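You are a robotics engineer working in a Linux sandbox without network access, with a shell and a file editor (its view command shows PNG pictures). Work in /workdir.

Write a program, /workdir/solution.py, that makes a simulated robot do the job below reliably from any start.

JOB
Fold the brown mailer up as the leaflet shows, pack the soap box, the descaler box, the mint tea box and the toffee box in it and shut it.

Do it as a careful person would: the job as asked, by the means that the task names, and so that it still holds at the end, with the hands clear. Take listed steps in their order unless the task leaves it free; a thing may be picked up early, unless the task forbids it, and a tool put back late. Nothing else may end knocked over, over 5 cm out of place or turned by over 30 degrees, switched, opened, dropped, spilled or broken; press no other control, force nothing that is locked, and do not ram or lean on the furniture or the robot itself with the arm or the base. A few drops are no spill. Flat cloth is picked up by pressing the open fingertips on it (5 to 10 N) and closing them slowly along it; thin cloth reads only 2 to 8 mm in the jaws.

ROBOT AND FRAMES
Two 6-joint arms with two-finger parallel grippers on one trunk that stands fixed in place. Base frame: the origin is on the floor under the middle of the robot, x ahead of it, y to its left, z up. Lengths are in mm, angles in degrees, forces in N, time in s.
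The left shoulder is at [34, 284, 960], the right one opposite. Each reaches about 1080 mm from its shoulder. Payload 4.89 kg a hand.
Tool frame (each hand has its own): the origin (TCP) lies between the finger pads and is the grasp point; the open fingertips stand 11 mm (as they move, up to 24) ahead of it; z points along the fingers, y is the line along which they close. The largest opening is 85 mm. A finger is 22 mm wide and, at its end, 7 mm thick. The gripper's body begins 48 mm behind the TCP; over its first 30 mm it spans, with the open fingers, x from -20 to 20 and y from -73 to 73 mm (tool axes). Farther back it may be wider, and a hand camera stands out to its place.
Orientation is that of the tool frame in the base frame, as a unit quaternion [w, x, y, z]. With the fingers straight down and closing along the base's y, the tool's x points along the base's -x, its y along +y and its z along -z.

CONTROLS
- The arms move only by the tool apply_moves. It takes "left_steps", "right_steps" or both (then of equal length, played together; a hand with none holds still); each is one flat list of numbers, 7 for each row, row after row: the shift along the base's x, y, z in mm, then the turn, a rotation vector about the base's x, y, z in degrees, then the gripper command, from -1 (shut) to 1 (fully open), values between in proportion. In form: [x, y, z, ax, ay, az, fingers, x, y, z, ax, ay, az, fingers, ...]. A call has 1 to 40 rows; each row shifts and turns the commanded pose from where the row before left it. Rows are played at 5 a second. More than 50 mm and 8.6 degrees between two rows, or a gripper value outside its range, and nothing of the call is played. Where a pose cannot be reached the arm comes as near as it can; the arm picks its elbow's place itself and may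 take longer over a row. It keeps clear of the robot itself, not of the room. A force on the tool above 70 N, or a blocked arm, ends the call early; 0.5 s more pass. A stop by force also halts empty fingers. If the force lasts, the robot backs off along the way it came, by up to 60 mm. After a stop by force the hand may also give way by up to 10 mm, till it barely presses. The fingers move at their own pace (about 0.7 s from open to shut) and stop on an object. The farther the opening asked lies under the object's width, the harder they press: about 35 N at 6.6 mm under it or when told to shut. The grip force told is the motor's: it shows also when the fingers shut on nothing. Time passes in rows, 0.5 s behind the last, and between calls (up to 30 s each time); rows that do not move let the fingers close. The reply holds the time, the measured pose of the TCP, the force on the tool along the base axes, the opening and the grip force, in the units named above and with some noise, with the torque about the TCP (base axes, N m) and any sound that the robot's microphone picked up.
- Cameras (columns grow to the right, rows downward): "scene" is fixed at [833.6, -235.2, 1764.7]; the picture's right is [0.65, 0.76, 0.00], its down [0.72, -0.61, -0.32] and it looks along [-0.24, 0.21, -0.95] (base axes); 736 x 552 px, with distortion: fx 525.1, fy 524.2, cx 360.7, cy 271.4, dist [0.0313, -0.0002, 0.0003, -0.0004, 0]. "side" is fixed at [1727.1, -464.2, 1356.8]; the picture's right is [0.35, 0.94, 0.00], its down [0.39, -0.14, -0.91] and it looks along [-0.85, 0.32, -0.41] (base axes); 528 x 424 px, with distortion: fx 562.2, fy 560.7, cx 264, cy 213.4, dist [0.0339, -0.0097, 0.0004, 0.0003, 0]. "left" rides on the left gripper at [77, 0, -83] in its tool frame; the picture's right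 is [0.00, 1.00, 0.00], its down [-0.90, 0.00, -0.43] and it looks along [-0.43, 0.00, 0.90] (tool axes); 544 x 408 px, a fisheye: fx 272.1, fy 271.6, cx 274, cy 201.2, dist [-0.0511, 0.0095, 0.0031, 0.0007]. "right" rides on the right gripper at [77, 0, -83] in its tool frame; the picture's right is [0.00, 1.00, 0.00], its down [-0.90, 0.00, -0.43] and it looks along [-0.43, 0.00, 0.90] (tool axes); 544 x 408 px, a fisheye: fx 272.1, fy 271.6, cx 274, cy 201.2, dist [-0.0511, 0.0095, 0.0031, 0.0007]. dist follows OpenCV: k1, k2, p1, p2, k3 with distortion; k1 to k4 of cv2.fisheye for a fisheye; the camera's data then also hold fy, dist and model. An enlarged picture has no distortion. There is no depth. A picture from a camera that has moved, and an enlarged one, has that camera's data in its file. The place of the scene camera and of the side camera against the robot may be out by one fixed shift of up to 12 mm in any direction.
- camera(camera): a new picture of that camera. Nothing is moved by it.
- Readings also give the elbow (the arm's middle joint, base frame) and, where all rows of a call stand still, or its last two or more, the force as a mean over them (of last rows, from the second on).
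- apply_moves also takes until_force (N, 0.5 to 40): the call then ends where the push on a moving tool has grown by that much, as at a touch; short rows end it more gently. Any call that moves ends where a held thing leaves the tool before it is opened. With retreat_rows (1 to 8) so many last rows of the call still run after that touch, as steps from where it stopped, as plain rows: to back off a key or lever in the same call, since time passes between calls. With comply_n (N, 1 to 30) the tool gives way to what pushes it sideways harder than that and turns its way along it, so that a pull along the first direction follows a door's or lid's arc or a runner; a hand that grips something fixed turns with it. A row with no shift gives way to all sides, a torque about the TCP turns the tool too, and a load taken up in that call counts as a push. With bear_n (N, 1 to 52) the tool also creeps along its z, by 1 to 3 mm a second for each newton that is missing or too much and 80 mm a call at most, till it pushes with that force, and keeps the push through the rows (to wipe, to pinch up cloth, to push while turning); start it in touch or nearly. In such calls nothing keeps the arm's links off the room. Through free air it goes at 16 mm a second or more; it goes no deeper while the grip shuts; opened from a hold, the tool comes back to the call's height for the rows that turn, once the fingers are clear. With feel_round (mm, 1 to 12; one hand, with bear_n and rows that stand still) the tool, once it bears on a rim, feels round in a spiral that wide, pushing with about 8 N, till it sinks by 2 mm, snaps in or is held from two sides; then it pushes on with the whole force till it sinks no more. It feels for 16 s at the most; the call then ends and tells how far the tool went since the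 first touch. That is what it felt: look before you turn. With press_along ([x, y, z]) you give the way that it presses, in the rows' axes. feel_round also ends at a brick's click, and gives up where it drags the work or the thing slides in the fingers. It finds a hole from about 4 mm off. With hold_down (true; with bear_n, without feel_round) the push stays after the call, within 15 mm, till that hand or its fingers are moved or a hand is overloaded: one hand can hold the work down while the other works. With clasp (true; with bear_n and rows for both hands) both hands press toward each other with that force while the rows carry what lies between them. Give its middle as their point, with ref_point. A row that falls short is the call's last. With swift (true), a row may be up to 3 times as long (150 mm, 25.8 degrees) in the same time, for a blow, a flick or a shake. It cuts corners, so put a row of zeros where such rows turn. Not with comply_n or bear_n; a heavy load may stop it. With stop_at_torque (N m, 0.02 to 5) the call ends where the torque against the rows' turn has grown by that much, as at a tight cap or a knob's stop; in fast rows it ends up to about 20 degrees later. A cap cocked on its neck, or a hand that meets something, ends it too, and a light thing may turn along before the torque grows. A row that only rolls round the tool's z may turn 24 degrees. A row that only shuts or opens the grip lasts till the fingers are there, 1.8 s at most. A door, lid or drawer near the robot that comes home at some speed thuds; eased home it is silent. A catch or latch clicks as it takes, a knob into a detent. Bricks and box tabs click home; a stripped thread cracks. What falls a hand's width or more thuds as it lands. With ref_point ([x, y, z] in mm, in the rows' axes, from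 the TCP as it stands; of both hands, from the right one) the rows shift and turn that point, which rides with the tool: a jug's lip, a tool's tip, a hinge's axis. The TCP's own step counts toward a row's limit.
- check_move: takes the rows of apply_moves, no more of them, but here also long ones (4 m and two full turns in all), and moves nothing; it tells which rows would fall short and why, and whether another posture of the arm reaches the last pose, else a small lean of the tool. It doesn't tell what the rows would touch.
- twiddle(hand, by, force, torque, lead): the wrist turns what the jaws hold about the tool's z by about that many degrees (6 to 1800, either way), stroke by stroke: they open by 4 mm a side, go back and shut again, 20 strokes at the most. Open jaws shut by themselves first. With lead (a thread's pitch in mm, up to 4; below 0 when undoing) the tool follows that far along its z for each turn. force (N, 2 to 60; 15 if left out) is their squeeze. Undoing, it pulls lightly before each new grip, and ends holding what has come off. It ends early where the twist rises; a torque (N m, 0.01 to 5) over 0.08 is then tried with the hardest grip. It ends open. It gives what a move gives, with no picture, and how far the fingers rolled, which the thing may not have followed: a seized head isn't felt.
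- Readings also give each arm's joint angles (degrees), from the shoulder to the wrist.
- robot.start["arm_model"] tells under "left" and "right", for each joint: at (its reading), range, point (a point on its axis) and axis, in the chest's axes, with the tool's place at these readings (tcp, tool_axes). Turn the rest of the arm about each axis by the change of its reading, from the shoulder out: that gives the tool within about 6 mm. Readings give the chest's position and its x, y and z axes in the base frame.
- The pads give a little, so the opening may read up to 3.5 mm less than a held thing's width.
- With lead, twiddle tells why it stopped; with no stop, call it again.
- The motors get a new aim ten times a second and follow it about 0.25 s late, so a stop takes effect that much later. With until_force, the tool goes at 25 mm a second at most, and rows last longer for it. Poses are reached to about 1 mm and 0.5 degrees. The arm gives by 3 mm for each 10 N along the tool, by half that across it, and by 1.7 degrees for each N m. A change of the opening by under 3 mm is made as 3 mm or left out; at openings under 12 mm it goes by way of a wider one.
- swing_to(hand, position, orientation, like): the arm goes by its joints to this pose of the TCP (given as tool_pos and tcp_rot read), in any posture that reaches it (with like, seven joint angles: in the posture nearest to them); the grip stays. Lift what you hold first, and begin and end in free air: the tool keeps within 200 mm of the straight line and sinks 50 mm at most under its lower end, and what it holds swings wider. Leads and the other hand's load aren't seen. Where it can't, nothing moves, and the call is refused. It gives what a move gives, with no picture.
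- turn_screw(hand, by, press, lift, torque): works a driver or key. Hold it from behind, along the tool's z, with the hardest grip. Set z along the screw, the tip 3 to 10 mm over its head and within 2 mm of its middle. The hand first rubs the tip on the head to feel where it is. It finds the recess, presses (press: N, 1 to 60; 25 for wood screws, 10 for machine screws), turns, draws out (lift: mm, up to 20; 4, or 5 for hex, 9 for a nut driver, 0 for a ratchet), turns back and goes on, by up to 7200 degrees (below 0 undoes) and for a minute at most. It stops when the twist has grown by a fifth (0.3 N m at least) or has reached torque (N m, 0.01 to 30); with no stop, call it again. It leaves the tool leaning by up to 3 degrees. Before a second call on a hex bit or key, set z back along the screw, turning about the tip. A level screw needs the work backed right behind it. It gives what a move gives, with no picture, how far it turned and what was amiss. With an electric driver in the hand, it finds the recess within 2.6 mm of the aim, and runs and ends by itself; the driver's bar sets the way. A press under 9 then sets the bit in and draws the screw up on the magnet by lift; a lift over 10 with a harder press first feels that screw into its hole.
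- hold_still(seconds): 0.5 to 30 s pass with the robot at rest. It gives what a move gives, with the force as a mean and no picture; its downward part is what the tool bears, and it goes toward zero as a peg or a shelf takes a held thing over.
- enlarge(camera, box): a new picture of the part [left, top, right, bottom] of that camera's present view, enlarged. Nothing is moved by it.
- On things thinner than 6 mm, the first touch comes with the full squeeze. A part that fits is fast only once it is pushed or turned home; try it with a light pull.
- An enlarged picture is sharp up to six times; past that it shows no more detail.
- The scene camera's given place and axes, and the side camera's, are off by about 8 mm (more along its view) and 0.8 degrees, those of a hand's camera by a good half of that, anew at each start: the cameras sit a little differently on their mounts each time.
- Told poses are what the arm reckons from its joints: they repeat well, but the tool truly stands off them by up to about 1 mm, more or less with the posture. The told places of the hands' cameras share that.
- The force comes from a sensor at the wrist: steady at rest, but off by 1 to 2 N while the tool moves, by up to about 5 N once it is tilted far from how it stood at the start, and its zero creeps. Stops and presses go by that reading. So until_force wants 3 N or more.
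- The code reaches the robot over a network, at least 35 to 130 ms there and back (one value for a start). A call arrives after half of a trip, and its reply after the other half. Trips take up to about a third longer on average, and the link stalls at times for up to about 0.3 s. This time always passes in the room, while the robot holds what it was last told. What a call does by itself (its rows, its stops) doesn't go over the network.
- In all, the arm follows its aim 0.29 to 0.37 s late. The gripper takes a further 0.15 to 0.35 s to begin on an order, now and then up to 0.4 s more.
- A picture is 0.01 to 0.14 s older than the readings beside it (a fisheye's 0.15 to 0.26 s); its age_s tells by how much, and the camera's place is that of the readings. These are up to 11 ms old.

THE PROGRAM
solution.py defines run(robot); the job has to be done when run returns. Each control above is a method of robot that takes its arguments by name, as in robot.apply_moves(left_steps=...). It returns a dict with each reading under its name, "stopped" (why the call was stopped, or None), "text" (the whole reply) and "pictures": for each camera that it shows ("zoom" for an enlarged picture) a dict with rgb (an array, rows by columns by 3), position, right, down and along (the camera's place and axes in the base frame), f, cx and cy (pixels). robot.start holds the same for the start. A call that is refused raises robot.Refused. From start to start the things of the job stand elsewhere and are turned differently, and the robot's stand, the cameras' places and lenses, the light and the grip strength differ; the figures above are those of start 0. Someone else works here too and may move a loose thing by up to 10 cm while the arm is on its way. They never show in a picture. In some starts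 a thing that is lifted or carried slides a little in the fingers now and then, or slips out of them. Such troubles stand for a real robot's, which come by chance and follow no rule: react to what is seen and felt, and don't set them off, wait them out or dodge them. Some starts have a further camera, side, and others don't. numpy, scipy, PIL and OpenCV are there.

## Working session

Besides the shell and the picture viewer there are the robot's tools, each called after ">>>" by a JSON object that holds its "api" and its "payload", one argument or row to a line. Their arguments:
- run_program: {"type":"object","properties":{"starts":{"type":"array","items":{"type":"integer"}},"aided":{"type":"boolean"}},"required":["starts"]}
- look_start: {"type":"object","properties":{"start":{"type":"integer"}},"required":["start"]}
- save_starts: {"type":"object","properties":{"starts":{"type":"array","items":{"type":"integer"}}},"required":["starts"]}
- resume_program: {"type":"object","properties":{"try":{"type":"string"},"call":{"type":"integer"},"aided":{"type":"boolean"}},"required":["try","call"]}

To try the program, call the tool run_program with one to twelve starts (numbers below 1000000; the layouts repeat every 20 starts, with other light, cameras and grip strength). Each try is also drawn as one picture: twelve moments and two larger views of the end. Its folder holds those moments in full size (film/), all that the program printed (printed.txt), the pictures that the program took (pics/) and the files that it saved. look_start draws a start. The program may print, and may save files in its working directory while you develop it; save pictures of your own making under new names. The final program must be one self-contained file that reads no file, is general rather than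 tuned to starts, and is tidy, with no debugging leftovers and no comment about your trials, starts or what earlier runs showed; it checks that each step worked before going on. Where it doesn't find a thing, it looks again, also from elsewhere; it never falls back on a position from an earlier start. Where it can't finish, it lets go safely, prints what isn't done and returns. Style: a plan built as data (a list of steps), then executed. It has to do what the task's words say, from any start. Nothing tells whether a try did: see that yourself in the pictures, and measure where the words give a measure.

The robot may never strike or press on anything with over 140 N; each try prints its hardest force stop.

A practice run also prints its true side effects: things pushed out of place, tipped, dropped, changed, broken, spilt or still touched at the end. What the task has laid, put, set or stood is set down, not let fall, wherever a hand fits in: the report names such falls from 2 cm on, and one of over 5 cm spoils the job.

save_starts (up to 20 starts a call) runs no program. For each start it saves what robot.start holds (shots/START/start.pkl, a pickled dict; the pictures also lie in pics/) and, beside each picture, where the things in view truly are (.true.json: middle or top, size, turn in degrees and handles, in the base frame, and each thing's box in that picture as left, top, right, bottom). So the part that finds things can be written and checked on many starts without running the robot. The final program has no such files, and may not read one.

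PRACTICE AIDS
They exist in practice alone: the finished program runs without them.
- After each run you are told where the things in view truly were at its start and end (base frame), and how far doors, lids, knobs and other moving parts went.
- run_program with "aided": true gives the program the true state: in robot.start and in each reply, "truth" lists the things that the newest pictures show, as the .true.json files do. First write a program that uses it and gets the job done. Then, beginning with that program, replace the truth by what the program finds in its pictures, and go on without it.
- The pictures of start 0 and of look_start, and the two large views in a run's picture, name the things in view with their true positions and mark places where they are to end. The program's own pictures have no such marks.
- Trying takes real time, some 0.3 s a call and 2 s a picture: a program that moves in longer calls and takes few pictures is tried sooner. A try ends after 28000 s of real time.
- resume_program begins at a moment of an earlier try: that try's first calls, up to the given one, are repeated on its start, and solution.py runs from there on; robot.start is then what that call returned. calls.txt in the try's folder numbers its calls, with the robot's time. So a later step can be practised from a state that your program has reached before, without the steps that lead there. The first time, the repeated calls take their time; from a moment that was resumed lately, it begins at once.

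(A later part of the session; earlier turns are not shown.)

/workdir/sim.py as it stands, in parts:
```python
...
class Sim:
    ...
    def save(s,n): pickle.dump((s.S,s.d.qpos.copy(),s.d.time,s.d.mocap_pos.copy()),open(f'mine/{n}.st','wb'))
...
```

>>> {"api": "run_program", "payload": {
  "starts": [235,240,242,243,244,248,236,238,239,245,252,231]
}}

```text
start 235: the program ran to its end; ended at 862 s after 476 calls; force stops 0; side effects: none; picture: runs/072_start235/film.png
truly, at the start (base frame, mm): brown mailer middle [594.0, -103.0, 741.0], turned -8.0 degrees; soap box middle [427.0, 129.0, 749.0], turned 32.0 degrees; brown mailer inside top [595.0, -99.0, 743.0], turned -8.0 degrees; descaler box middle [278.0, -99.0, 748.0], turned 69.0 degrees; mint tea box middle [969.0, -142.0, 749.0], turned 171.0 degrees; toffee box middle [893.0, 63.0, 748.0], turned -83.0 degrees; leaflet middle [577.0, 334.0, 873.0], turned 4.0 degrees; brown mailer right front ear middle [702.0, -207.0, 741.0], turned to -0.0 degrees (shut 90.0, open 0.0); brown mailer front wall middle [582.0, -191.0, 741.0], turned to 0.0 degrees (shut 90.0, open 0.0); brown mailer right outer wall middle [722.0, -121.0, 741.0], turned to -0.0 degrees (shut 90.0, open 0.0); brown mailer right wall top middle [756.0, -126.0, 741.0], turned to 0.0 degrees (shut 90.0, open 0.0); brown mailer right inner wall middle [788.0, -131.0, 741.0], turned to 0.0 degrees (shut 90.0, open 0.0); brown mailer tuck flap middle [632.0, 156.0, 741.0], turned to -0.0 degrees (shut 90.0, open 0.0); brown mailer left front ear middle [462.0, -173.0, 741.0], turned to -0.0 degrees (shut 90.0, open 0.0); brown mailer right back ear middle [727.0, -33.0, 741.0], turned to 0.0 degrees (shut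 90.0, open 0.0); brown mailer lid middle [620.0, 73.0, 741.0], turned to -0.0 degrees (shut 90.0, open 0.0)
truly, at the end (base frame, mm): brown mailer middle [598.0, -136.0, 741.0], turned -91.0 degrees; soap box middle [626.0, -94.0, 752.0], turned -91.0 degrees; brown mailer inside top [602.0, -136.0, 743.0], turned -91.0 degrees; descaler box middle [625.0, -175.0, 751.0], turned -91.0 degrees; mint tea box middle [574.0, -95.0, 752.0], turned -91.0 degrees; toffee box middle [575.0, -174.0, 751.0], turned -91.0 degrees; leaflet middle [577.0, 334.0, 873.0], turned 4.0 degrees
truly, parts that move: brown mailer right front ear turns from 90 (shut) to 0 (open) degrees: -0 at the start, -19.2 to 156.7 on the way, 89.5 at the end; brown mailer front wall turns from 90 (shut) to 0 (open) degrees: 0 at the start, 0 to 143.3 on the way, 89.2 at the end; brown mailer right outer wall turns from 90 (shut) to 0 (open) degrees: -0 at the start, -2 to 90.4 on the way, 89.6 at the end; brown mailer right wall top turns from 90 (shut) to 0 (open) degrees: 0 at the start, 0 to 98.4 on the way, 87.3 at the end; brown mailer right inner wall turns from 90 (shut) to 0 (open) degrees: 0 at the start, 0 to 109.5 on the way, 92 at the end; brown mailer tuck flap turns from 90 (shut) to 0 (open) degrees: -0 at the start, -0.3 to 116.2 on the way, 90.1 at the end; brown mailer left front ear turns from 90 (shut) to 0 (open) degrees: -0 at the start, -19.2 to 151.8 on the way, 89.5 at the end; brown mailer right back ear turns from 90 (shut) to 0 (open) degrees: 0 at the start, -24.1 to 146.3 on the way, 89.5 at the end
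The mailer is folded, packed and shut.

start 240: the program ran to its end; ended at 956 s after 513 calls; force stops 0; side effects: none; picture: runs/072_start240/film.png
truly, at the start (base frame, mm): brown mailer middle [632.0, -95.0, 741.0], turned -5.0 degrees; soap box middle [433.0, 116.0, 749.0], turned 87.0 degrees; brown mailer inside top [632.0, -91.0, 743.0], turned -5.0 degrees; descaler box middle [303.0, 104.0, 748.0], turned 34.0 degrees; mint tea box middle [987.0, -96.0, 749.0], turned 14.0 degrees; toffee box middle [829.0, 18.0, 748.0], turned -130.0 degrees; leaflet middle [562.0, 314.0, 873.0], turned 5.0 degrees; brown mailer front wall middle [623.0, -184.0, 741.0], turned to 0.0 degrees (shut 90.0, open 0.0); brown mailer right front ear middle [744.0, -194.0, 741.0], turned to -0.0 degrees (shut 90.0, open 0.0); brown mailer left front ear middle [503.0, -171.0, 741.0], turned to -0.0 degrees (shut 90.0, open 0.0); brown mailer tuck flap middle [657.0, 166.0, 741.0], turned to -0.0 degrees (shut 90.0, open 0.0); brown mailer right outer wall middle [760.0, -107.0, 741.0], turned to -0.0 degrees (shut 90.0, open 0.0); brown mailer right wall top middle [794.0, -111.0, 741.0], turned to 0.0 degrees (shut 90.0, open 0.0); brown mailer left lid wing middle [540.0, 93.0, 741.0], turned to 0.0 degrees (shut 90.0, open 0.0); brown mailer lid middle [649.0, 82.0, 741.0], turned to -0.0 degrees (shut 90.0, open 0.0); brown mailer right inner wall middle [827.0, -114.0, 741.0], turned to 0.0 degrees (shut 90.0, open 0.0)
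truly, at the end (base frame, mm): brown mailer middle [596.0, -135.0, 741.0], turned -91.0 degrees; soap box middle [625.0, -92.0, 752.0], turned -92.0 degrees; brown mailer inside top [600.0, -135.0, 743.0], turned -91.0 degrees; descaler box middle [623.0, -174.0, 751.0], turned -91.0 degrees; mint tea box middle [576.0, -94.0, 752.0], turned -91.0 degrees; toffee box middle [576.0, -173.0, 751.0], turned 89.0 degrees; leaflet middle [562.0, 314.0, 873.0], turned 5.0 degrees
truly, parts that move: brown mailer front wall turns from 90 (shut) to 0 (open) degrees: 0 at the start, 0 to 144.3 on the way, 89.3 at the end; brown mailer right front ear turns from 90 (shut) to 0 (open) degrees: -0 at the start, -22.1 to 152.2 on the way, 89.5 at the end; brown mailer left front ear turns from 90 (shut) to 0 (open) degrees: -0 at the start, -22.1 to 154.9 on the way, 89.5 at the end; brown mailer tuck flap turns from 90 (shut) to 0 (open) degrees: -0 at the start, -0.4 to 116.7 on the way, 89.8 at the end; brown mailer right outer wall turns from 90 (shut) to 0 (open) degrees: -0 at the start, -2 to 90.4 on the way, 89.5 at the end; brown mailer right wall top turns from 90 (shut) to 0 (open) degrees: 0 at the start, 0 to 98.6 on the way, 90.4 at the end; brown mailer left lid wing turns from 90 (shut) to 0 (open) degrees: 0 at the start, 0 to 160.5 on the way, 95.1 at the end; brown mailer lid turns from 90 (shut) to 0 (open) degrees: -0 at the start, -35.2 to 89.9 on the way, 89.8 at the end
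Trying to pack the soap box: the soap box is not in the jaws
The mailer is folded, packed and shut.

start 242: the program ran to its end; ended at 908 s after 511 calls; force stops 0; side effects: none; picture: runs/072_start242/film.png
truly, at the start (base frame, mm): brown mailer middle [677.0, -83.0, 741.0], turned -25.0 degrees; soap box middle [389.0, -51.0, 749.0], turned -74.0 degrees; brown mailer inside top [679.0, -79.0, 743.0], turned -25.0 degrees; descaler box middle [517.0, 174.0, 748.0], turned 91.0 degrees; mint tea box middle [931.0, 152.0, 749.0], turned 114.0 degrees; toffee box middle [1010.0, -46.0, 748.0], turned -139.0 degrees; leaflet middle [613.0, 376.0, 873.0], turned 6.0 degrees; brown mailer front wall middle [639.0, -163.0, 741.0], turned to 0.0 degrees (shut 90.0, open 0.0); brown mailer right front ear middle [749.0, -214.0, 741.0], turned to -0.0 degrees (shut 90.0, open 0.0); brown mailer left front ear middle [530.0, -111.0, 741.0], turned to -0.0 degrees (shut 90.0, open 0.0); brown mailer right outer wall middle [793.0, -138.0, 741.0], turned to -0.0 degrees (shut 90.0, open 0.0); brown mailer right wall top middle [824.0, -152.0, 741.0], turned to 0.0 degrees (shut 90.0, open 0.0); brown mailer left outer wall middle [560.0, -28.0, 741.0], turned to -0.0 degrees (shut 90.0, open 0.0); brown mailer left lid wing middle [654.0, 125.0, 741.0], turned to 0.0 degrees (shut 90.0, open 0.0); brown mailer right inner wall middle [854.0, -166.0, 741.0], turned to 0.0 degrees (shut 90.0, open 0.0); brown mailer left wall top middle [530.0, -13.0, 741.0], turned to 0.0 degrees (shut 90.0, open 0.0)
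truly, at the end (base frame, mm): brown mailer middle [597.0, -86.0, 741.0], turned -90.0 degrees; soap box middle [626.0, -46.0, 752.0], turned -90.0 degrees; brown mailer inside top [601.0, -86.0, 743.0], turned -90.0 degrees; descaler box middle [624.0, -127.0, 751.0], turned -90.0 degrees; mint tea box middle [575.0, -47.0, 752.0], turned -90.0 degrees; toffee box middle [578.0, -127.0, 751.0], turned 90.0 degrees; leaflet middle [613.0, 376.0, 873.0], turned 6.0 degrees
truly, parts that move: brown mailer front wall turns from 90 (shut) to 0 (open) degrees: 0 at the start, 0 to 144.4 on the way, 89.3 at the end; brown mailer right front ear turns from 90 (shut) to 0 (open) degrees: -0 at the start, -22.2 to 151.9 on the way, 89.5 at the end; brown mailer left front ear turns from 90 (shut) to 0 (open) degrees: -0 at the start, -22.2 to 155.5 on the way, 89.5 at the end; brown mailer right outer wall turns from 90 (shut) to 0 (open) degrees: -0 at the start, -2 to 90.4 on the way, 89.5 at the end; brown mailer right wall top turns from 90 (shut) to 0 (open) degrees: 0 at the start, 0 to 98.4 on the way, 90.7 at the end; brown mailer left outer wall turns from 90 (shut) to 0 (open) degrees: -0 at the start, -0.2 to 90.4 on the way, 89.6 at the end; brown mailer left lid wing turns from 90 (shut) to 0 (open) degrees: 0 at the start, 0 to 160.2 on the way, 94.8 at the end; brown mailer right inner wall turns from 90 (shut) to 0 (open) degrees: 0 at the start, 0 to 109.2 on the way, 88.7 at the end
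The mailer is folded, packed and shut.

start 243: the program ran to its end; ended at 914 s after 501 calls; force stops 0; side effects: none; picture: runs/072_start243/film.png
truly, at the start (base frame, mm): brown mailer middle [595.0, -172.0, 741.0], turned -37.0 degrees; soap box middle [335.0, -166.0, 749.0], turned 28.0 degrees; brown mailer inside top [597.0, -169.0, 743.0], turned -37.0 degrees; descaler box middle [294.0, -24.0, 748.0], turned 70.0 degrees; mint tea box middle [878.0, -154.0, 749.0], turned 161.0 degrees; toffee box middle [941.0, -1.0, 748.0], turned 81.0 degrees; leaflet middle [631.0, 262.0, 873.0], turned 9.0 degrees; brown mailer left lid wing middle [614.0, 36.0, 741.0], turned to 0.0 degrees (shut 90.0, open 0.0); brown mailer left back ear middle [551.0, -29.0, 741.0], turned to 0.0 degrees (shut 90.0, open 0.0); brown mailer tuck flap middle [751.0, 38.0, 741.0], turned to -0.0 degrees (shut 90.0, open 0.0); brown mailer front wall middle [542.0, -244.0, 741.0], turned to 0.0 degrees (shut 90.0, open 0.0); brown mailer lid middle [701.0, -30.0, 741.0], turned to -0.0 degrees (shut 90.0, open 0.0); brown mailer right front ear middle [640.0, -315.0, 741.0], turned to -0.0 degrees (shut 90.0, open 0.0); brown mailer back wall middle [649.0, -100.0, 741.0], turned to -0.0 degrees (shut 90.0, open 0.0); brown mailer left front ear middle [445.0, -170.0, 741.0], turned to -0.0 degrees (shut 90.0, open 0.0); brown mailer left wall top middle [464.0, -75.0, 741.0], turned to 0.0 degrees (shut 90.0, open 0.0)
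truly, at the end (base frame, mm): brown mailer middle [596.0, -182.0, 741.0], turned -90.0 degrees; soap box middle [624.0, -141.0, 752.0], turned -90.0 degrees; brown mailer inside top [600.0, -182.0, 743.0], turned -90.0 degrees; descaler box middle [624.0, -222.0, 751.0], turned -89.0 degrees; mint tea box middle [572.0, -140.0, 752.0], turned -90.0 degrees; toffee box middle [575.0, -221.0, 751.0], turned -90.0 degrees
truly, parts that move: brown mailer left lid wing turns from 90 (shut) to 0 (open) degrees: 0 at the start, 0 to 159.5 on the way, 94.4 at the end; brown mailer left back ear turns from 90 (shut) to 0 (open) degrees: 0 at the start, -23 to 151.4 on the way, 89.5 at the end; brown mailer tuck flap turns from 90 (shut) to 0 (open) degrees: -0 at the start, -0.1 to 116.1 on the way, 89.6 at the end; brown mailer front wall turns from 90 (shut) to 0 (open) degrees: 0 at the start, 0 to 144.4 on the way, 89.3 at the end; brown mailer lid turns from 90 (shut) to 0 (open) degrees: -0 at the start, -31.7 to 90 on the way, 90 at the end; brown mailer right front ear turns from 90 (shut) to 0 (open) degrees: -0 at the start, -22.5 to 153.9 on the way, 89.5 at the end; brown mailer back wall turns from 90 (shut) to 0 (open) degrees: -0 at the start, -0 to 146.1 on the way, 89.8 at the end; brown mailer left front ear turns from 90 (shut) to 0 (open) degrees: -0 at the start, -22.5 to 151.4 on the way, 89.5 at the end
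The mailer is folded, packed and shut.

start 244: the program ran to its end; ended at 1083 s after 602 calls; force stops 0; side effects: none; picture: runs/072_start244/film.png
truly, at the start (base frame, mm): brown mailer middle [694.0, -76.0, 741.0], turned 14.0 degrees; soap box middle [371.0, -41.0, 749.0], turned -128.0 degrees; brown mailer inside top [693.0, -72.0, 743.0], turned 14.0 degrees; descaler box middle [467.0, 12.0, 748.0], turned -18.0 degrees; mint tea box middle [889.0, 86.0, 749.0], turned -73.0 degrees; toffee box middle [986.0, 129.0, 748.0], turned -45.0 degrees; leaflet middle [645.0, 394.0, 873.0], turned -2.0 degrees; brown mailer tuck flap middle [631.0, 178.0, 741.0], turned to -0.0 degrees (shut 90.0, open 0.0); brown mailer left front ear middle [598.0, -190.0, 741.0], turned to -0.0 degrees (shut 90.0, open 0.0); brown mailer lid middle [651.0, 97.0, 741.0], turned to -0.0 degrees (shut 90.0, open 0.0); brown mailer front wall middle [716.0, -162.0, 741.0], turned to 0.0 degrees (shut 90.0, open 0.0); brown mailer left lid wing middle [545.0, 71.0, 741.0], turned to 0.0 degrees (shut 90.0, open 0.0); brown mailer left wall top middle [536.0, -115.0, 741.0], turned to 0.0 degrees (shut 90.0, open 0.0); brown mailer left outer wall middle [569.0, -107.0, 741.0], turned to -0.0 degrees (shut 90.0, open 0.0); brown mailer left inner wall middle [504.0, -123.0, 741.0], turned to 0.0 degrees (shut 90.0, open 0.0); brown mailer right lid wing middle [758.0, 124.0, 741.0], turned to 0.0 degrees (shut 90.0, open 0.0)
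truly, at the end (base frame, mm): brown mailer middle [596.0, -83.0, 741.0], turned -91.0 degrees; soap box middle [627.0, -43.0, 752.0], turned 89.0 degrees; brown mailer inside top [600.0, -83.0, 743.0], turned -91.0 degrees; descaler box middle [626.0, -123.0, 751.0], turned 90.0 degrees; mint tea box middle [576.0, -42.0, 752.0], turned -91.0 degrees; toffee box middle [576.0, -122.0, 751.0], turned 90.0 degrees; leaflet middle [645.0, 394.0, 873.0], turned -2.0 degrees
truly, parts that move: brown mailer tuck flap turns from 90 (shut) to 0 (open) degrees: -0 at the start, -0.4 to 115.7 on the way, 89.6 at the end; brown mailer left front ear turns from 90 (shut) to 0 (open) degrees: -0 at the start, -22.8 to 155.1 on the way, 89.5 at the end; brown mailer lid turns from 90 (shut) to 0 (open) degrees: -0 at the start, -32.7 to 90 on the way, 90 at the end; brown mailer front wall turns from 90 (shut) to 0 (open) degrees: 0 at the start, 0 to 144.6 on the way, 89.3 at the end; brown mailer left lid wing turns from 90 (shut) to 0 (open) degrees: 0 at the start, 0 to 161 on the way, 95.3 at the end; brown mailer left wall top turns from 90 (shut) to 0 (open) degrees: 0 at the start, -0.9 to 98.1 on the way, 90.1 at the end; brown mailer left outer wall turns from 90 (shut) to 0 (open) degrees: -0 at the start, -0.7 to 90.4 on the way, 89.5 at the end; brown mailer left inner wall turns from 90 (shut) to 0 (open) degrees: 0 at the start, 0 to 110.9 on the way, 89.3 at the end
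Trying to put the descaler box ready: the descaler box is not in the jaws
Trying to put the toffee box ready: the toffee box is not in the jaws
Trying to pack the soap box: the soap box is not in the jaws
The mailer is folded, packed and shut.

start 248: the program ran to its end; ended at 1019 s after 548 calls; force stops 0; side effects: none; picture: runs/072_start248/film.png
truly, at the start (base frame, mm): brown mailer middle [600.0, -47.0, 741.0], turned 0.0 degrees; soap box middle [348.0, 99.0, 749.0], turned 169.0 degrees; brown mailer inside top [600.0, -43.0, 743.0], turned 0.0 degrees; descaler box middle [375.0, -150.0, 748.0], turned -174.0 degrees; mint tea box middle [787.0, 142.0, 749.0], turned 79.0 degrees; toffee box middle [959.0, -8.0, 748.0], turned -88.0 degrees; leaflet middle [644.0, 370.0, 873.0], turned -4.0 degrees; brown mailer front wall middle [599.0, -137.0, 741.0], turned to 0.0 degrees (shut 90.0, open 0.0); brown mailer tuck flap middle [601.0, 214.0, 741.0], turned to -0.0 degrees (shut 90.0, open 0.0); brown mailer left lid wing middle [491.0, 132.0, 741.0], turned to 0.0 degrees (shut 90.0, open 0.0); brown mailer right front ear middle [721.0, -136.0, 741.0], turned to -0.0 degrees (shut 90.0, open 0.0); brown mailer lid middle [601.0, 130.0, 741.0], turned to -0.0 degrees (shut 90.0, open 0.0); brown mailer left front ear middle [478.0, -135.0, 741.0], turned to -0.0 degrees (shut 90.0, open 0.0); brown mailer left back ear middle [479.0, 41.0, 741.0], turned to 0.0 degrees (shut 90.0, open 0.0); brown mailer back wall middle [600.0, 42.0, 741.0], turned to -0.0 degrees (shut 90.0, open 0.0); brown mailer right lid wing middle [710.0, 131.0, 741.0], turned to 0.0 degrees (shut 90.0, open 0.0)
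truly, at the end (base frame, mm): brown mailer middle [594.0, -86.0, 741.0], turned -90.0 degrees; soap box middle [622.0, -46.0, 752.0], turned -90.0 degrees; brown mailer inside top [598.0, -86.0, 743.0], turned -90.0 degrees; descaler box middle [620.0, -126.0, 751.0], turned 89.0 degrees; mint tea box middle [571.0, -44.0, 752.0], turned -91.0 degrees; toffee box middle [570.0, -125.0, 751.0], turned 89.0 degrees; leaflet middle [644.0, 370.0, 873.0], turned -4.0 degrees
truly, parts that move: brown mailer front wall turns from 90 (shut) to 0 (open) degrees: 0 at the start, 0 to 143.3 on the way, 89.4 at the end; brown mailer tuck flap turns from 90 (shut) to 0 (open) degrees: -0 at the start, -0.1 to 115.5 on the way, 89.6 at the end; brown mailer left lid wing turns from 90 (shut) to 0 (open) degrees: 0 at the start, 0 to 160.9 on the way, 95.2 at the end; brown mailer right front ear turns from 90 (shut) to 0 (open) degrees: -0 at the start, -19.3 to 149.8 on the way, 89.5 at the end; brown mailer lid turns from 90 (shut) to 0 (open) degrees: -0 at the start, -34.1 to 90 on the way, 90 at the end; brown mailer left front ear turns from 90 (shut) to 0 (open) degrees: -0 at the start, -19.3 to 152.7 on the way, 89.5 at the end; brown mailer left back ear turns from 90 (shut) to 0 (open) degrees: 0 at the start, -24.1 to 153.5 on the way, 89.5 at the end; brown mailer back wall turns from 90 (shut) to 0 (open) degrees: -0 at the start, -0 to 146.5 on the way, 90.6 at the end
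Trying to put the descaler box ready: no room to put the box
Trying to roll the right inner wall over and lock it: the side wall is not in the jaws
The mailer is folded, packed and shut.

start 236: the program ran to its end; ended at 935 s after 514 calls; force stops 0; side effects: none; picture: runs/072_start236/film.png
truly, at the start (base frame, mm): brown mailer middle [628.0, -80.0, 741.0], turned -2.0 degrees; soap box middle [338.0, -109.0, 749.0], turned 53.0 degrees; brown mailer inside top [628.0, -76.0, 743.0], turned -2.0 degrees; descaler box middle [402.0, 107.0, 748.0], turned -167.0 degrees; mint tea box middle [937.0, -102.0, 749.0], turned -131.0 degrees; toffee box middle [902.0, 95.0, 748.0], turned 140.0 degrees; leaflet middle [682.0, 317.0, 873.0], turned -6.0 degrees; brown mailer left front ear middle [504.0, -164.0, 741.0], turned to -0.0 degrees (shut 90.0, open 0.0); brown mailer front wall middle [625.0, -169.0, 741.0], turned to 0.0 degrees (shut 90.0, open 0.0); brown mailer left outer wall middle [499.0, -76.0, 741.0], turned to -0.0 degrees (shut 90.0, open 0.0); brown mailer left wall top middle [465.0, -75.0, 741.0], turned to 0.0 degrees (shut 90.0, open 0.0); brown mailer tuck flap middle [636.0, 182.0, 741.0], turned to -0.0 degrees (shut 90.0, open 0.0); brown mailer left inner wall middle [432.0, -74.0, 741.0], turned to 0.0 degrees (shut 90.0, open 0.0); brown mailer left lid wing middle [524.0, 102.0, 741.0], turned to 0.0 degrees (shut 90.0, open 0.0); brown mailer lid middle [633.0, 98.0, 741.0], turned to -0.0 degrees (shut 90.0, open 0.0); brown mailer left back ear middle [509.0, 12.0, 741.0], turned to 0.0 degrees (shut 90.0, open 0.0)
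truly, at the end (base frame, mm): brown mailer middle [596.0, -135.0, 741.0], turned -90.0 degrees; soap box middle [624.0, -93.0, 752.0], turned -91.0 degrees; brown mailer inside top [600.0, -135.0, 743.0], turned -90.0 degrees; descaler box middle [625.0, -175.0, 751.0], turned 90.0 degrees; mint tea box middle [573.0, -94.0, 752.0], turned 89.0 degrees; toffee box middle [576.0, -174.0, 751.0], turned 89.0 degrees
truly, parts that move: brown mailer left front ear turns from 90 (shut) to 0 (open) degrees: -0 at the start, -19.8 to 152 on the way, 89.5 at the end; brown mailer front wall turns from 90 (shut) to 0 (open) degrees: 0 at the start, 0 to 143.5 on the way, 89.3 at the end; brown mailer left outer wall turns from 90 (shut) to 0 (open) degrees: -0 at the start, -0.3 to 90.4 on the way, 89.6 at the end; brown mailer left wall top turns from 90 (shut) to 0 (open) degrees: 0 at the start, -0.8 to 98.9 on the way, 90.4 at the end; brown mailer tuck flap turns from 90 (shut) to 0 (open) degrees: -0 at the start, -0 to 116.5 on the way, 89.8 at the end; brown mailer left inner wall turns from 90 (shut) to 0 (open) degrees: 0 at the start, 0 to 108.5 on the way, 88.9 at the end; brown mailer left lid wing turns from 90 (shut) to 0 (open) degrees: 0 at the start, 0 to 160.1 on the way, 94.6 at the end; brown mailer lid turns from 90 (shut) to 0 (open) degrees: -0 at the start, -35.1 to 89.9 on the way, 89.8 at the end
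The mailer is folded, packed and shut.

start 238: the program ran to its end; ended at 1000 s after 551 calls; force stops 0; side effects: none; picture: runs/072_start238/film.png
truly, at the start (base frame, mm): brown mailer middle [655.0, -78.0, 741.0], turned -16.0 degrees; soap box middle [369.0, 144.0, 749.0], turned 40.0 degrees; brown mailer inside top [656.0, -74.0, 743.0], turned -16.0 degrees; descaler box middle [514.0, 136.0, 748.0], turned 16.0 degrees; mint tea box middle [1025.0, 155.0, 749.0], turned -50.0 degrees; toffee box middle [890.0, 20.0, 748.0], turned 53.0 degrees; brown mailer right front ear middle [748.0, -195.0, 741.0], turned to -0.0 degrees (shut 90.0, open 0.0); brown mailer front wall middle [631.0, -164.0, 741.0], turned to 0.0 degrees (shut 90.0, open 0.0); leaflet middle [619.0, 365.0, 873.0], turned 6.0 degrees; brown mailer right outer wall middle [780.0, -113.0, 741.0], turned to -0.0 degrees (shut 90.0, open 0.0); brown mailer right wall top middle [812.0, -122.0, 741.0], turned to 0.0 degrees (shut 90.0, open 0.0); brown mailer right inner wall middle [844.0, -131.0, 741.0], turned to 0.0 degrees (shut 90.0, open 0.0); brown mailer left front ear middle [515.0, -130.0, 741.0], turned to -0.0 degrees (shut 90.0, open 0.0); brown mailer right back ear middle [796.0, -26.0, 741.0], turned to 0.0 degrees (shut 90.0, open 0.0); brown mailer left outer wall middle [531.0, -43.0, 741.0], turned to -0.0 degrees (shut 90.0, open 0.0); brown mailer back wall middle [679.0, 8.0, 741.0], turned to -0.0 degrees (shut 90.0, open 0.0)
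truly, at the end (base frame, mm): brown mailer middle [596.0, -87.0, 741.0], turned -89.0 degrees; soap box middle [625.0, -46.0, 752.0], turned -90.0 degrees; brown mailer inside top [600.0, -87.0, 743.0], turned -89.0 degrees; descaler box middle [624.0, -126.0, 751.0], turned -88.0 degrees; mint tea box middle [573.0, -48.0, 752.0], turned -89.0 degrees; toffee box middle [579.0, -127.0, 751.0], turned -89.0 degrees; leaflet middle [619.0, 365.0, 873.0], turned 6.0 degrees
truly, parts that move: brown mailer right front ear turns from 90 (shut) to 0 (open) degrees: -0 at the start, -21.6 to 153.8 on the way, 89.5 at the end; brown mailer front wall turns from 90 (shut) to 0 (open) degrees: 0 at the start, 0 to 144.1 on the way, 89.2 at the end; brown mailer right outer wall turns from 90 (shut) to 0 (open) degrees: -0 at the start, -2 to 90.4 on the way, 89.6 at the end; brown mailer right wall top turns from 90 (shut) to 0 (open) degrees: 0 at the start, 0 to 98.7 on the way, 92.9 at the end; brown mailer right inner wall turns from 90 (shut) to 0 (open) degrees: 0 at the start, 0 to 110.9 on the way, 86.4 at the end; brown mailer left front ear turns from 90 (shut) to 0 (open) degrees: -0 at the start, -21.6 to 154.9 on the way, 89.5 at the end; brown mailer right back ear turns from 90 (shut) to 0 (open) degrees: 0 at the start, -9.2 to 150.1 on the way, 89.5 at the end; brown mailer left outer wall turns from 90 (shut) to 0 (open) degrees: -0 at the start, -0.2 to 90.4 on the way, 89.6 at the end
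Trying to pack the toffee box: the toffee box is not in the jaws
Trying to pack the toffee box: the toffee box is not in the jaws
The mailer is folded, packed and shut.

start 239: the program ran to its end; ended at 899 s after 486 calls; force stops 0; side effects: none; picture: runs/072_start239/film.png
truly, at the start (base frame, mm): brown mailer middle [645.0, -119.0, 741.0], turned 12.0 degrees; soap box middle [316.0, 80.0, 749.0], turned -73.0 degrees; brown mailer inside top [644.0, -115.0, 743.0], turned 12.0 degrees; descaler box middle [357.0, -54.0, 748.0], turned 99.0 degrees; mint tea box middle [950.0, -150.0, 749.0], turned -103.0 degrees; toffee box middle [826.0, 98.0, 748.0], turned -163.0 degrees; leaflet middle [654.0, 291.0, 873.0], turned -1.0 degrees; brown mailer tuck flap middle [591.0, 137.0, 741.0], turned to -0.0 degrees (shut 90.0, open 0.0); brown mailer front wall middle [663.0, -206.0, 741.0], turned to 0.0 degrees (shut 90.0, open 0.0); brown mailer left front ear middle [544.0, -230.0, 741.0], turned to -0.0 degrees (shut 90.0, open 0.0); brown mailer lid middle [609.0, 55.0, 741.0], turned to -0.0 degrees (shut 90.0, open 0.0); brown mailer right lid wing middle [716.0, 78.0, 741.0], turned to 0.0 degrees (shut 90.0, open 0.0); brown mailer right front ear middle [782.0, -181.0, 741.0], turned to -0.0 degrees (shut 90.0, open 0.0); brown mailer left lid wing middle [501.0, 33.0, 741.0], turned to 0.0 degrees (shut 90.0, open 0.0); brown mailer left outer wall middle [519.0, -145.0, 741.0], turned to -0.0 degrees (shut 90.0, open 0.0); brown mailer left wall top middle [486.0, -152.0, 741.0], turned to 0.0 degrees (shut 90.0, open 0.0)
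truly, at the end (base frame, mm): brown mailer middle [597.0, -183.0, 741.0], turned -90.0 degrees; soap box middle [627.0, -140.0, 752.0], turned 89.0 degrees; brown mailer inside top [601.0, -183.0, 743.0], turned -90.0 degrees; descaler box middle [626.0, -222.0, 751.0], turned -90.0 degrees; mint tea box middle [576.0, -142.0, 752.0], turned 90.0 degrees; toffee box middle [577.0, -221.0, 751.0], turned 90.0 degrees; brown mailer right wall top middle [596.0, -278.0, 803.0], turned to 88.6 degrees (shut 90.0, open 0.0)
truly, parts that move: brown mailer tuck flap turns from 90 (shut) to 0 (open) degrees: -0 at the start, -0 to 117.7 on the way, 89.5 at the end; brown mailer front wall turns from 90 (shut) to 0 (open) degrees: 0 at the start, 0 to 144.1 on the way, 89.2 at the end; brown mailer left front ear turns from 90 (shut) to 0 (open) degrees: -0 at the start, -21.5 to 154.8 on the way, 89.5 at the end; brown mailer lid turns from 90 (shut) to 0 (open) degrees: -0 at the start, -33.5 to 90.1 on the way, 90.1 at the end; brown mailer right lid wing turns from 90 (shut) to 0 (open) degrees: 0 at the start, 0 to 159.5 on the way, 94.4 at the end; brown mailer right front ear turns from 90 (shut) to 0 (open) degrees: -0 at the start, -21.5 to 154.2 on the way, 89.5 at the end; brown mailer left lid wing turns from 90 (shut) to 0 (open) degrees: 0 at the start, 0 to 159.3 on the way, 94.3 at the end; brown mailer left outer wall turns from 90 (shut) to 0 (open) degrees: -0 at the start, -0.3 to 90.4 on the way, 89.6 at the end
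The mailer is folded, packed and shut.

start 245: the program ran to its end; ended at 961 s after 535 calls; force stops 0; side effects: none; picture: runs/072_start245/film.png
truly, at the start (base frame, mm): brown mailer middle [666.0, -83.0, 741.0], turned 7.0 degrees; soap box middle [470.0, 39.0, 749.0], turned -59.0 degrees; brown mailer inside top [666.0, -79.0, 743.0], turned 7.0 degrees; descaler box middle [369.0, -123.0, 748.0], turned 152.0 degrees; mint tea box middle [991.0, -144.0, 749.0], turned -117.0 degrees; toffee box middle [963.0, -20.0, 748.0], turned -101.0 degrees; leaflet middle [710.0, 330.0, 873.0], turned -3.0 degrees; brown mailer tuck flap middle [637.0, 177.0, 741.0], turned to -0.0 degrees (shut 90.0, open 0.0); brown mailer lid middle [646.0, 94.0, 741.0], turned to -0.0 degrees (shut 90.0, open 0.0); brown mailer left lid wing middle [537.0, 82.0, 741.0], turned to 0.0 degrees (shut 90.0, open 0.0); brown mailer right lid wing middle [755.0, 107.0, 741.0], turned to 0.0 degrees (shut 90.0, open 0.0); brown mailer back wall middle [656.0, 6.0, 741.0], turned to -0.0 degrees (shut 90.0, open 0.0); brown mailer left back ear middle [536.0, -9.0, 741.0], turned to 0.0 degrees (shut 90.0, open 0.0); brown mailer right back ear middle [777.0, 19.0, 741.0], turned to 0.0 degrees (shut 90.0, open 0.0); brown mailer front wall middle [676.0, -171.0, 741.0], turned to 0.0 degrees (shut 90.0, open 0.0); brown mailer left front ear middle [556.0, -184.0, 741.0], turned to -0.0 degrees (shut 90.0, open 0.0)
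truly, at the end (base frame, mm): brown mailer middle [597.0, -135.0, 741.0], turned -90.0 degrees; soap box middle [627.0, -93.0, 752.0], turned -91.0 degrees; brown mailer inside top [601.0, -135.0, 743.0], turned -90.0 degrees; descaler box middle [624.0, -175.0, 751.0], turned -90.0 degrees; mint tea box middle [575.0, -92.0, 752.0], turned 89.0 degrees; toffee box middle [574.0, -172.0, 751.0], turned 90.0 degrees
truly, parts that move: brown mailer tuck flap turns from 90 (shut) to 0 (open) degrees: -0 at the start, -0 to 115 on the way, 89.4 at the end; brown mailer lid turns from 90 (shut) to 0 (open) degrees: -0 at the start, -32 to 90.2 on the way, 90.2 at the end; brown mailer left lid wing turns from 90 (shut) to 0 (open) degrees: 0 at the start, 0 to 159.7 on the way, 94.2 at the end; brown mailer right lid wing turns from 90 (shut) to 0 (open) degrees: 0 at the start, 0 to 159.6 on the way, 94.4 at the end; brown mailer back wall turns from 90 (shut) to 0 (open) degrees: -0 at the start, -0 to 146.5 on the way, 89.6 at the end; brown mailer left back ear turns from 90 (shut) to 0 (open) degrees: 0 at the start, -24.2 to 151.2 on the way, 89.5 at the end; brown mailer right back ear turns from 90 (shut) to 0 (open) degrees: 0 at the start, -24.2 to 150 on the way, 89.5 at the end; brown mailer front wall turns from 90 (shut) to 0 (open) degrees: 0 at the start, 0 to 143.8 on the way, 89.3 at the end
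Trying to put the mint tea box ready: no room to put the box
The mailer is folded, packed and shut.

start 252: the program ran to its end; ended at 909 s after 500 calls; force stops 0; side effects: none; picture: runs/072_start252/film.png
truly, at the start (base frame, mm): brown mailer middle [659.0, -204.0, 741.0], turned -27.0 degrees; soap box middle [313.0, 8.0, 749.0], turned -77.0 degrees; brown mailer inside top [661.0, -200.0, 743.0], turned -27.0 degrees; descaler box middle [293.0, -137.0, 748.0], turned 121.0 degrees; mint tea box middle [929.0, -20.0, 749.0], turned 152.0 degrees; toffee box middle [933.0, 82.0, 748.0], turned -172.0 degrees; leaflet middle [702.0, 232.0, 873.0], turned -1.0 degrees; brown mailer left lid wing middle [641.0, 5.0, 741.0], turned to 0.0 degrees (shut 90.0, open 0.0); brown mailer left front ear middle [511.0, -228.0, 741.0], turned to -0.0 degrees (shut 90.0, open 0.0); brown mailer front wall middle [619.0, -283.0, 741.0], turned to 0.0 degrees (shut 90.0, open 0.0); brown mailer left back ear middle [590.0, -71.0, 741.0], turned to 0.0 degrees (shut 90.0, open 0.0); brown mailer left outer wall middle [543.0, -146.0, 741.0], turned to -0.0 degrees (shut 90.0, open 0.0); brown mailer left inner wall middle [483.0, -116.0, 741.0], turned to 0.0 degrees (shut 90.0, open 0.0); brown mailer left wall top middle [513.0, -131.0, 741.0], turned to 0.0 degrees (shut 90.0, open 0.0); brown mailer tuck flap middle [776.0, 31.0, 741.0], turned to -0.0 degrees (shut 90.0, open 0.0); brown mailer lid middle [738.0, -45.0, 741.0], turned to -0.0 degrees (shut 90.0, open 0.0)
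truly, at the end (base frame, mm): brown mailer middle [597.0, -236.0, 741.0], turned -90.0 degrees; soap box middle [626.0, -196.0, 752.0], turned 89.0 degrees; brown mailer inside top [601.0, -236.0, 743.0], turned -90.0 degrees; descaler box middle [626.0, -278.0, 751.0], turned -89.0 degrees; mint tea box middle [575.0, -196.0, 752.0], turned -90.0 degrees; toffee box middle [575.0, -276.0, 751.0], turned -90.0 degrees; brown mailer right wall top middle [597.0, -331.0, 803.0], turned to 88.6 degrees (shut 90.0, open 0.0); brown mailer right front ear middle [564.0, -331.0, 771.0], turned to 89.5 degrees (shut 90.0, open 0.0); brown mailer right outer wall middle [597.0, -335.0, 772.0], turned to 89.5 degrees (shut 90.0, open 0.0); brown mailer right lid wing middle [597.0, -322.0, 779.0], turned to 93.6 degrees (shut 90.0, open 0.0); brown mailer right inner wall middle [597.0, -328.0, 773.0], turned to 90.7 degrees (shut 90.0, open 0.0)
truly, parts that move: brown mailer left lid wing turns from 90 (shut) to 0 (open) degrees: 0 at the start, 0 to 161.9 on the way, 95 at the end; brown mailer left front ear turns from 90 (shut) to 0 (open) degrees: -0 at the start, -22.3 to 155.1 on the way, 89.5 at the end; brown mailer front wall turns from 90 (shut) to 0 (open) degrees: 0 at the start, 0 to 144.4 on the way, 89.2 at the end; brown mailer left back ear turns from 90 (shut) to 0 (open) degrees: 0 at the start, -23.8 to 148.8 on the way, 89.5 at the end; brown mailer left outer wall turns from 90 (shut) to 0 (open) degrees: -0 at the start, -0.2 to 90.4 on the way, 89.6 at the end; brown mailer left inner wall turns from 90 (shut) to 0 (open) degrees: 0 at the start, 0 to 109.7 on the way, 86.7 at the end; brown mailer left wall top turns from 90 (shut) to 0 (open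) degrees: 0 at the start, -0.9 to 98.7 on the way, 92.6 at the end; brown mailer tuck flap turns from 90 (shut) to 0 (open) degrees: -0 at the start, -0 to 115.5 on the way, 89.5 at the end
The mailer is folded, packed and shut.

start 231: the program ran to its end; ended at 1047 s after 557 calls; force stops 0; side effects: none; picture: runs/072_start231/film.png
truly, at the start (base frame, mm): brown mailer middle [679.0, 73.0, 741.0], turned 149.0 degrees; soap box middle [381.0, -16.0, 749.0], turned -126.0 degrees; brown mailer inside top [677.0, 70.0, 743.0], turned 149.0 degrees; descaler box middle [379.0, 102.0, 748.0], turned 139.0 degrees; mint tea box middle [1063.0, -136.0, 749.0], turned 2.0 degrees; toffee box middle [965.0, -43.0, 748.0], turned -50.0 degrees; leaflet middle [769.0, 327.0, 873.0], turned -3.0 degrees; brown mailer left lid wing middle [680.0, -136.0, 741.0], turned to 0.0 degrees (shut 90.0, open 0.0); brown mailer tuck flap middle [543.0, -150.0, 741.0], turned to -0.0 degrees (shut 90.0, open 0.0); brown mailer right front ear middle [621.0, 212.0, 741.0], turned to -0.0 degrees (shut 90.0, open 0.0); brown mailer lid middle [587.0, -78.0, 741.0], turned to -0.0 degrees (shut 90.0, open 0.0); brown mailer front wall middle [725.0, 150.0, 741.0], turned to 0.0 degrees (shut 90.0, open 0.0); brown mailer right outer wall middle [569.0, 140.0, 741.0], turned to -0.0 degrees (shut 90.0, open 0.0); brown mailer right wall top middle [540.0, 158.0, 741.0], turned to 0.0 degrees (shut 90.0, open 0.0); brown mailer right inner wall middle [511.0, 175.0, 741.0], turned to 0.0 degrees (shut 90.0, open 0.0); brown mailer left back ear middle [737.0, -65.0, 741.0], turned to 0.0 degrees (shut 90.0, open 0.0)
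truly, at the end (base frame, mm): brown mailer middle [599.0, -132.0, 741.0], turned -89.0 degrees; soap box middle [626.0, -89.0, 752.0], turned 90.0 degrees; brown mailer inside top [603.0, -132.0, 743.0], turned -89.0 degrees; descaler box middle [626.0, -170.0, 751.0], turned 91.0 degrees; mint tea box middle [574.0, -90.0, 752.0], turned -89.0 degrees; toffee box middle [577.0, -170.0, 751.0], turned -89.0 degrees
truly, parts that move: brown mailer left lid wing turns from 90 (shut) to 0 (open) degrees: 0 at the start, 0 to 160 on the way, 94.4 at the end; brown mailer tuck flap turns from 90 (shut) to 0 (open) degrees: -0 at the start, -0.5 to 116.3 on the way, 90.2 at the end; brown mailer right front ear turns from 90 (shut) to 0 (open) degrees: -0 at the start, -20.5 to 153.7 on the way, 89.5 at the end; brown mailer lid turns from 90 (shut) to 0 (open) degrees: -0 at the start, -33.1 to 89.4 on the way, 89.4 at the end; brown mailer front wall turns from 90 (shut) to 0 (open) degrees: 0 at the start, 0 to 143.7 on the way, 89.3 at the end; brown mailer right outer wall turns from 90 (shut) to 0 (open) degrees: -0 at the start, -1.9 to 90.4 on the way, 89.6 at the end; brown mailer right wall top turns from 90 (shut) to 0 (open) degrees: 0 at the start, 0 to 98.7 on the way, 84.4 at the end; brown mailer right inner wall turns from 90 (shut) to 0 (open) degrees: 0 at the start, 0 to 109.5 on the way, 94.9 at the end
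Trying to roll the right inner wall over and lock it: the side wall is not in the jaws
The mailer is folded, packed and shut.
```

```bash
cd /workdir && cmp solution.py final_d.py && echo same && python3 - <<'E'
import glob
from PIL import Image, ImageDraw
for run in ('068','072'):
    ims=[]
    for d in sorted(glob.glob('runs/%s_*/'%run)):
        f=sorted(glob.glob(d+'film/*.png'))[-1]
        im=Image.open(f).convert('RGB').crop((52,0,588,400)).resize((490,366))
        ImageDraw.Draw(im).text((4,4),d,fill=(255,255,0))
        ims.append(im)
    M=Image.new('RGB',(490*4,366*3))
    for k,i in enumerate(ims): M.paste(i,(490*(k%4),366*(k//4)))
    M.save('m%s.png'%run)
E
```

```text
same
```

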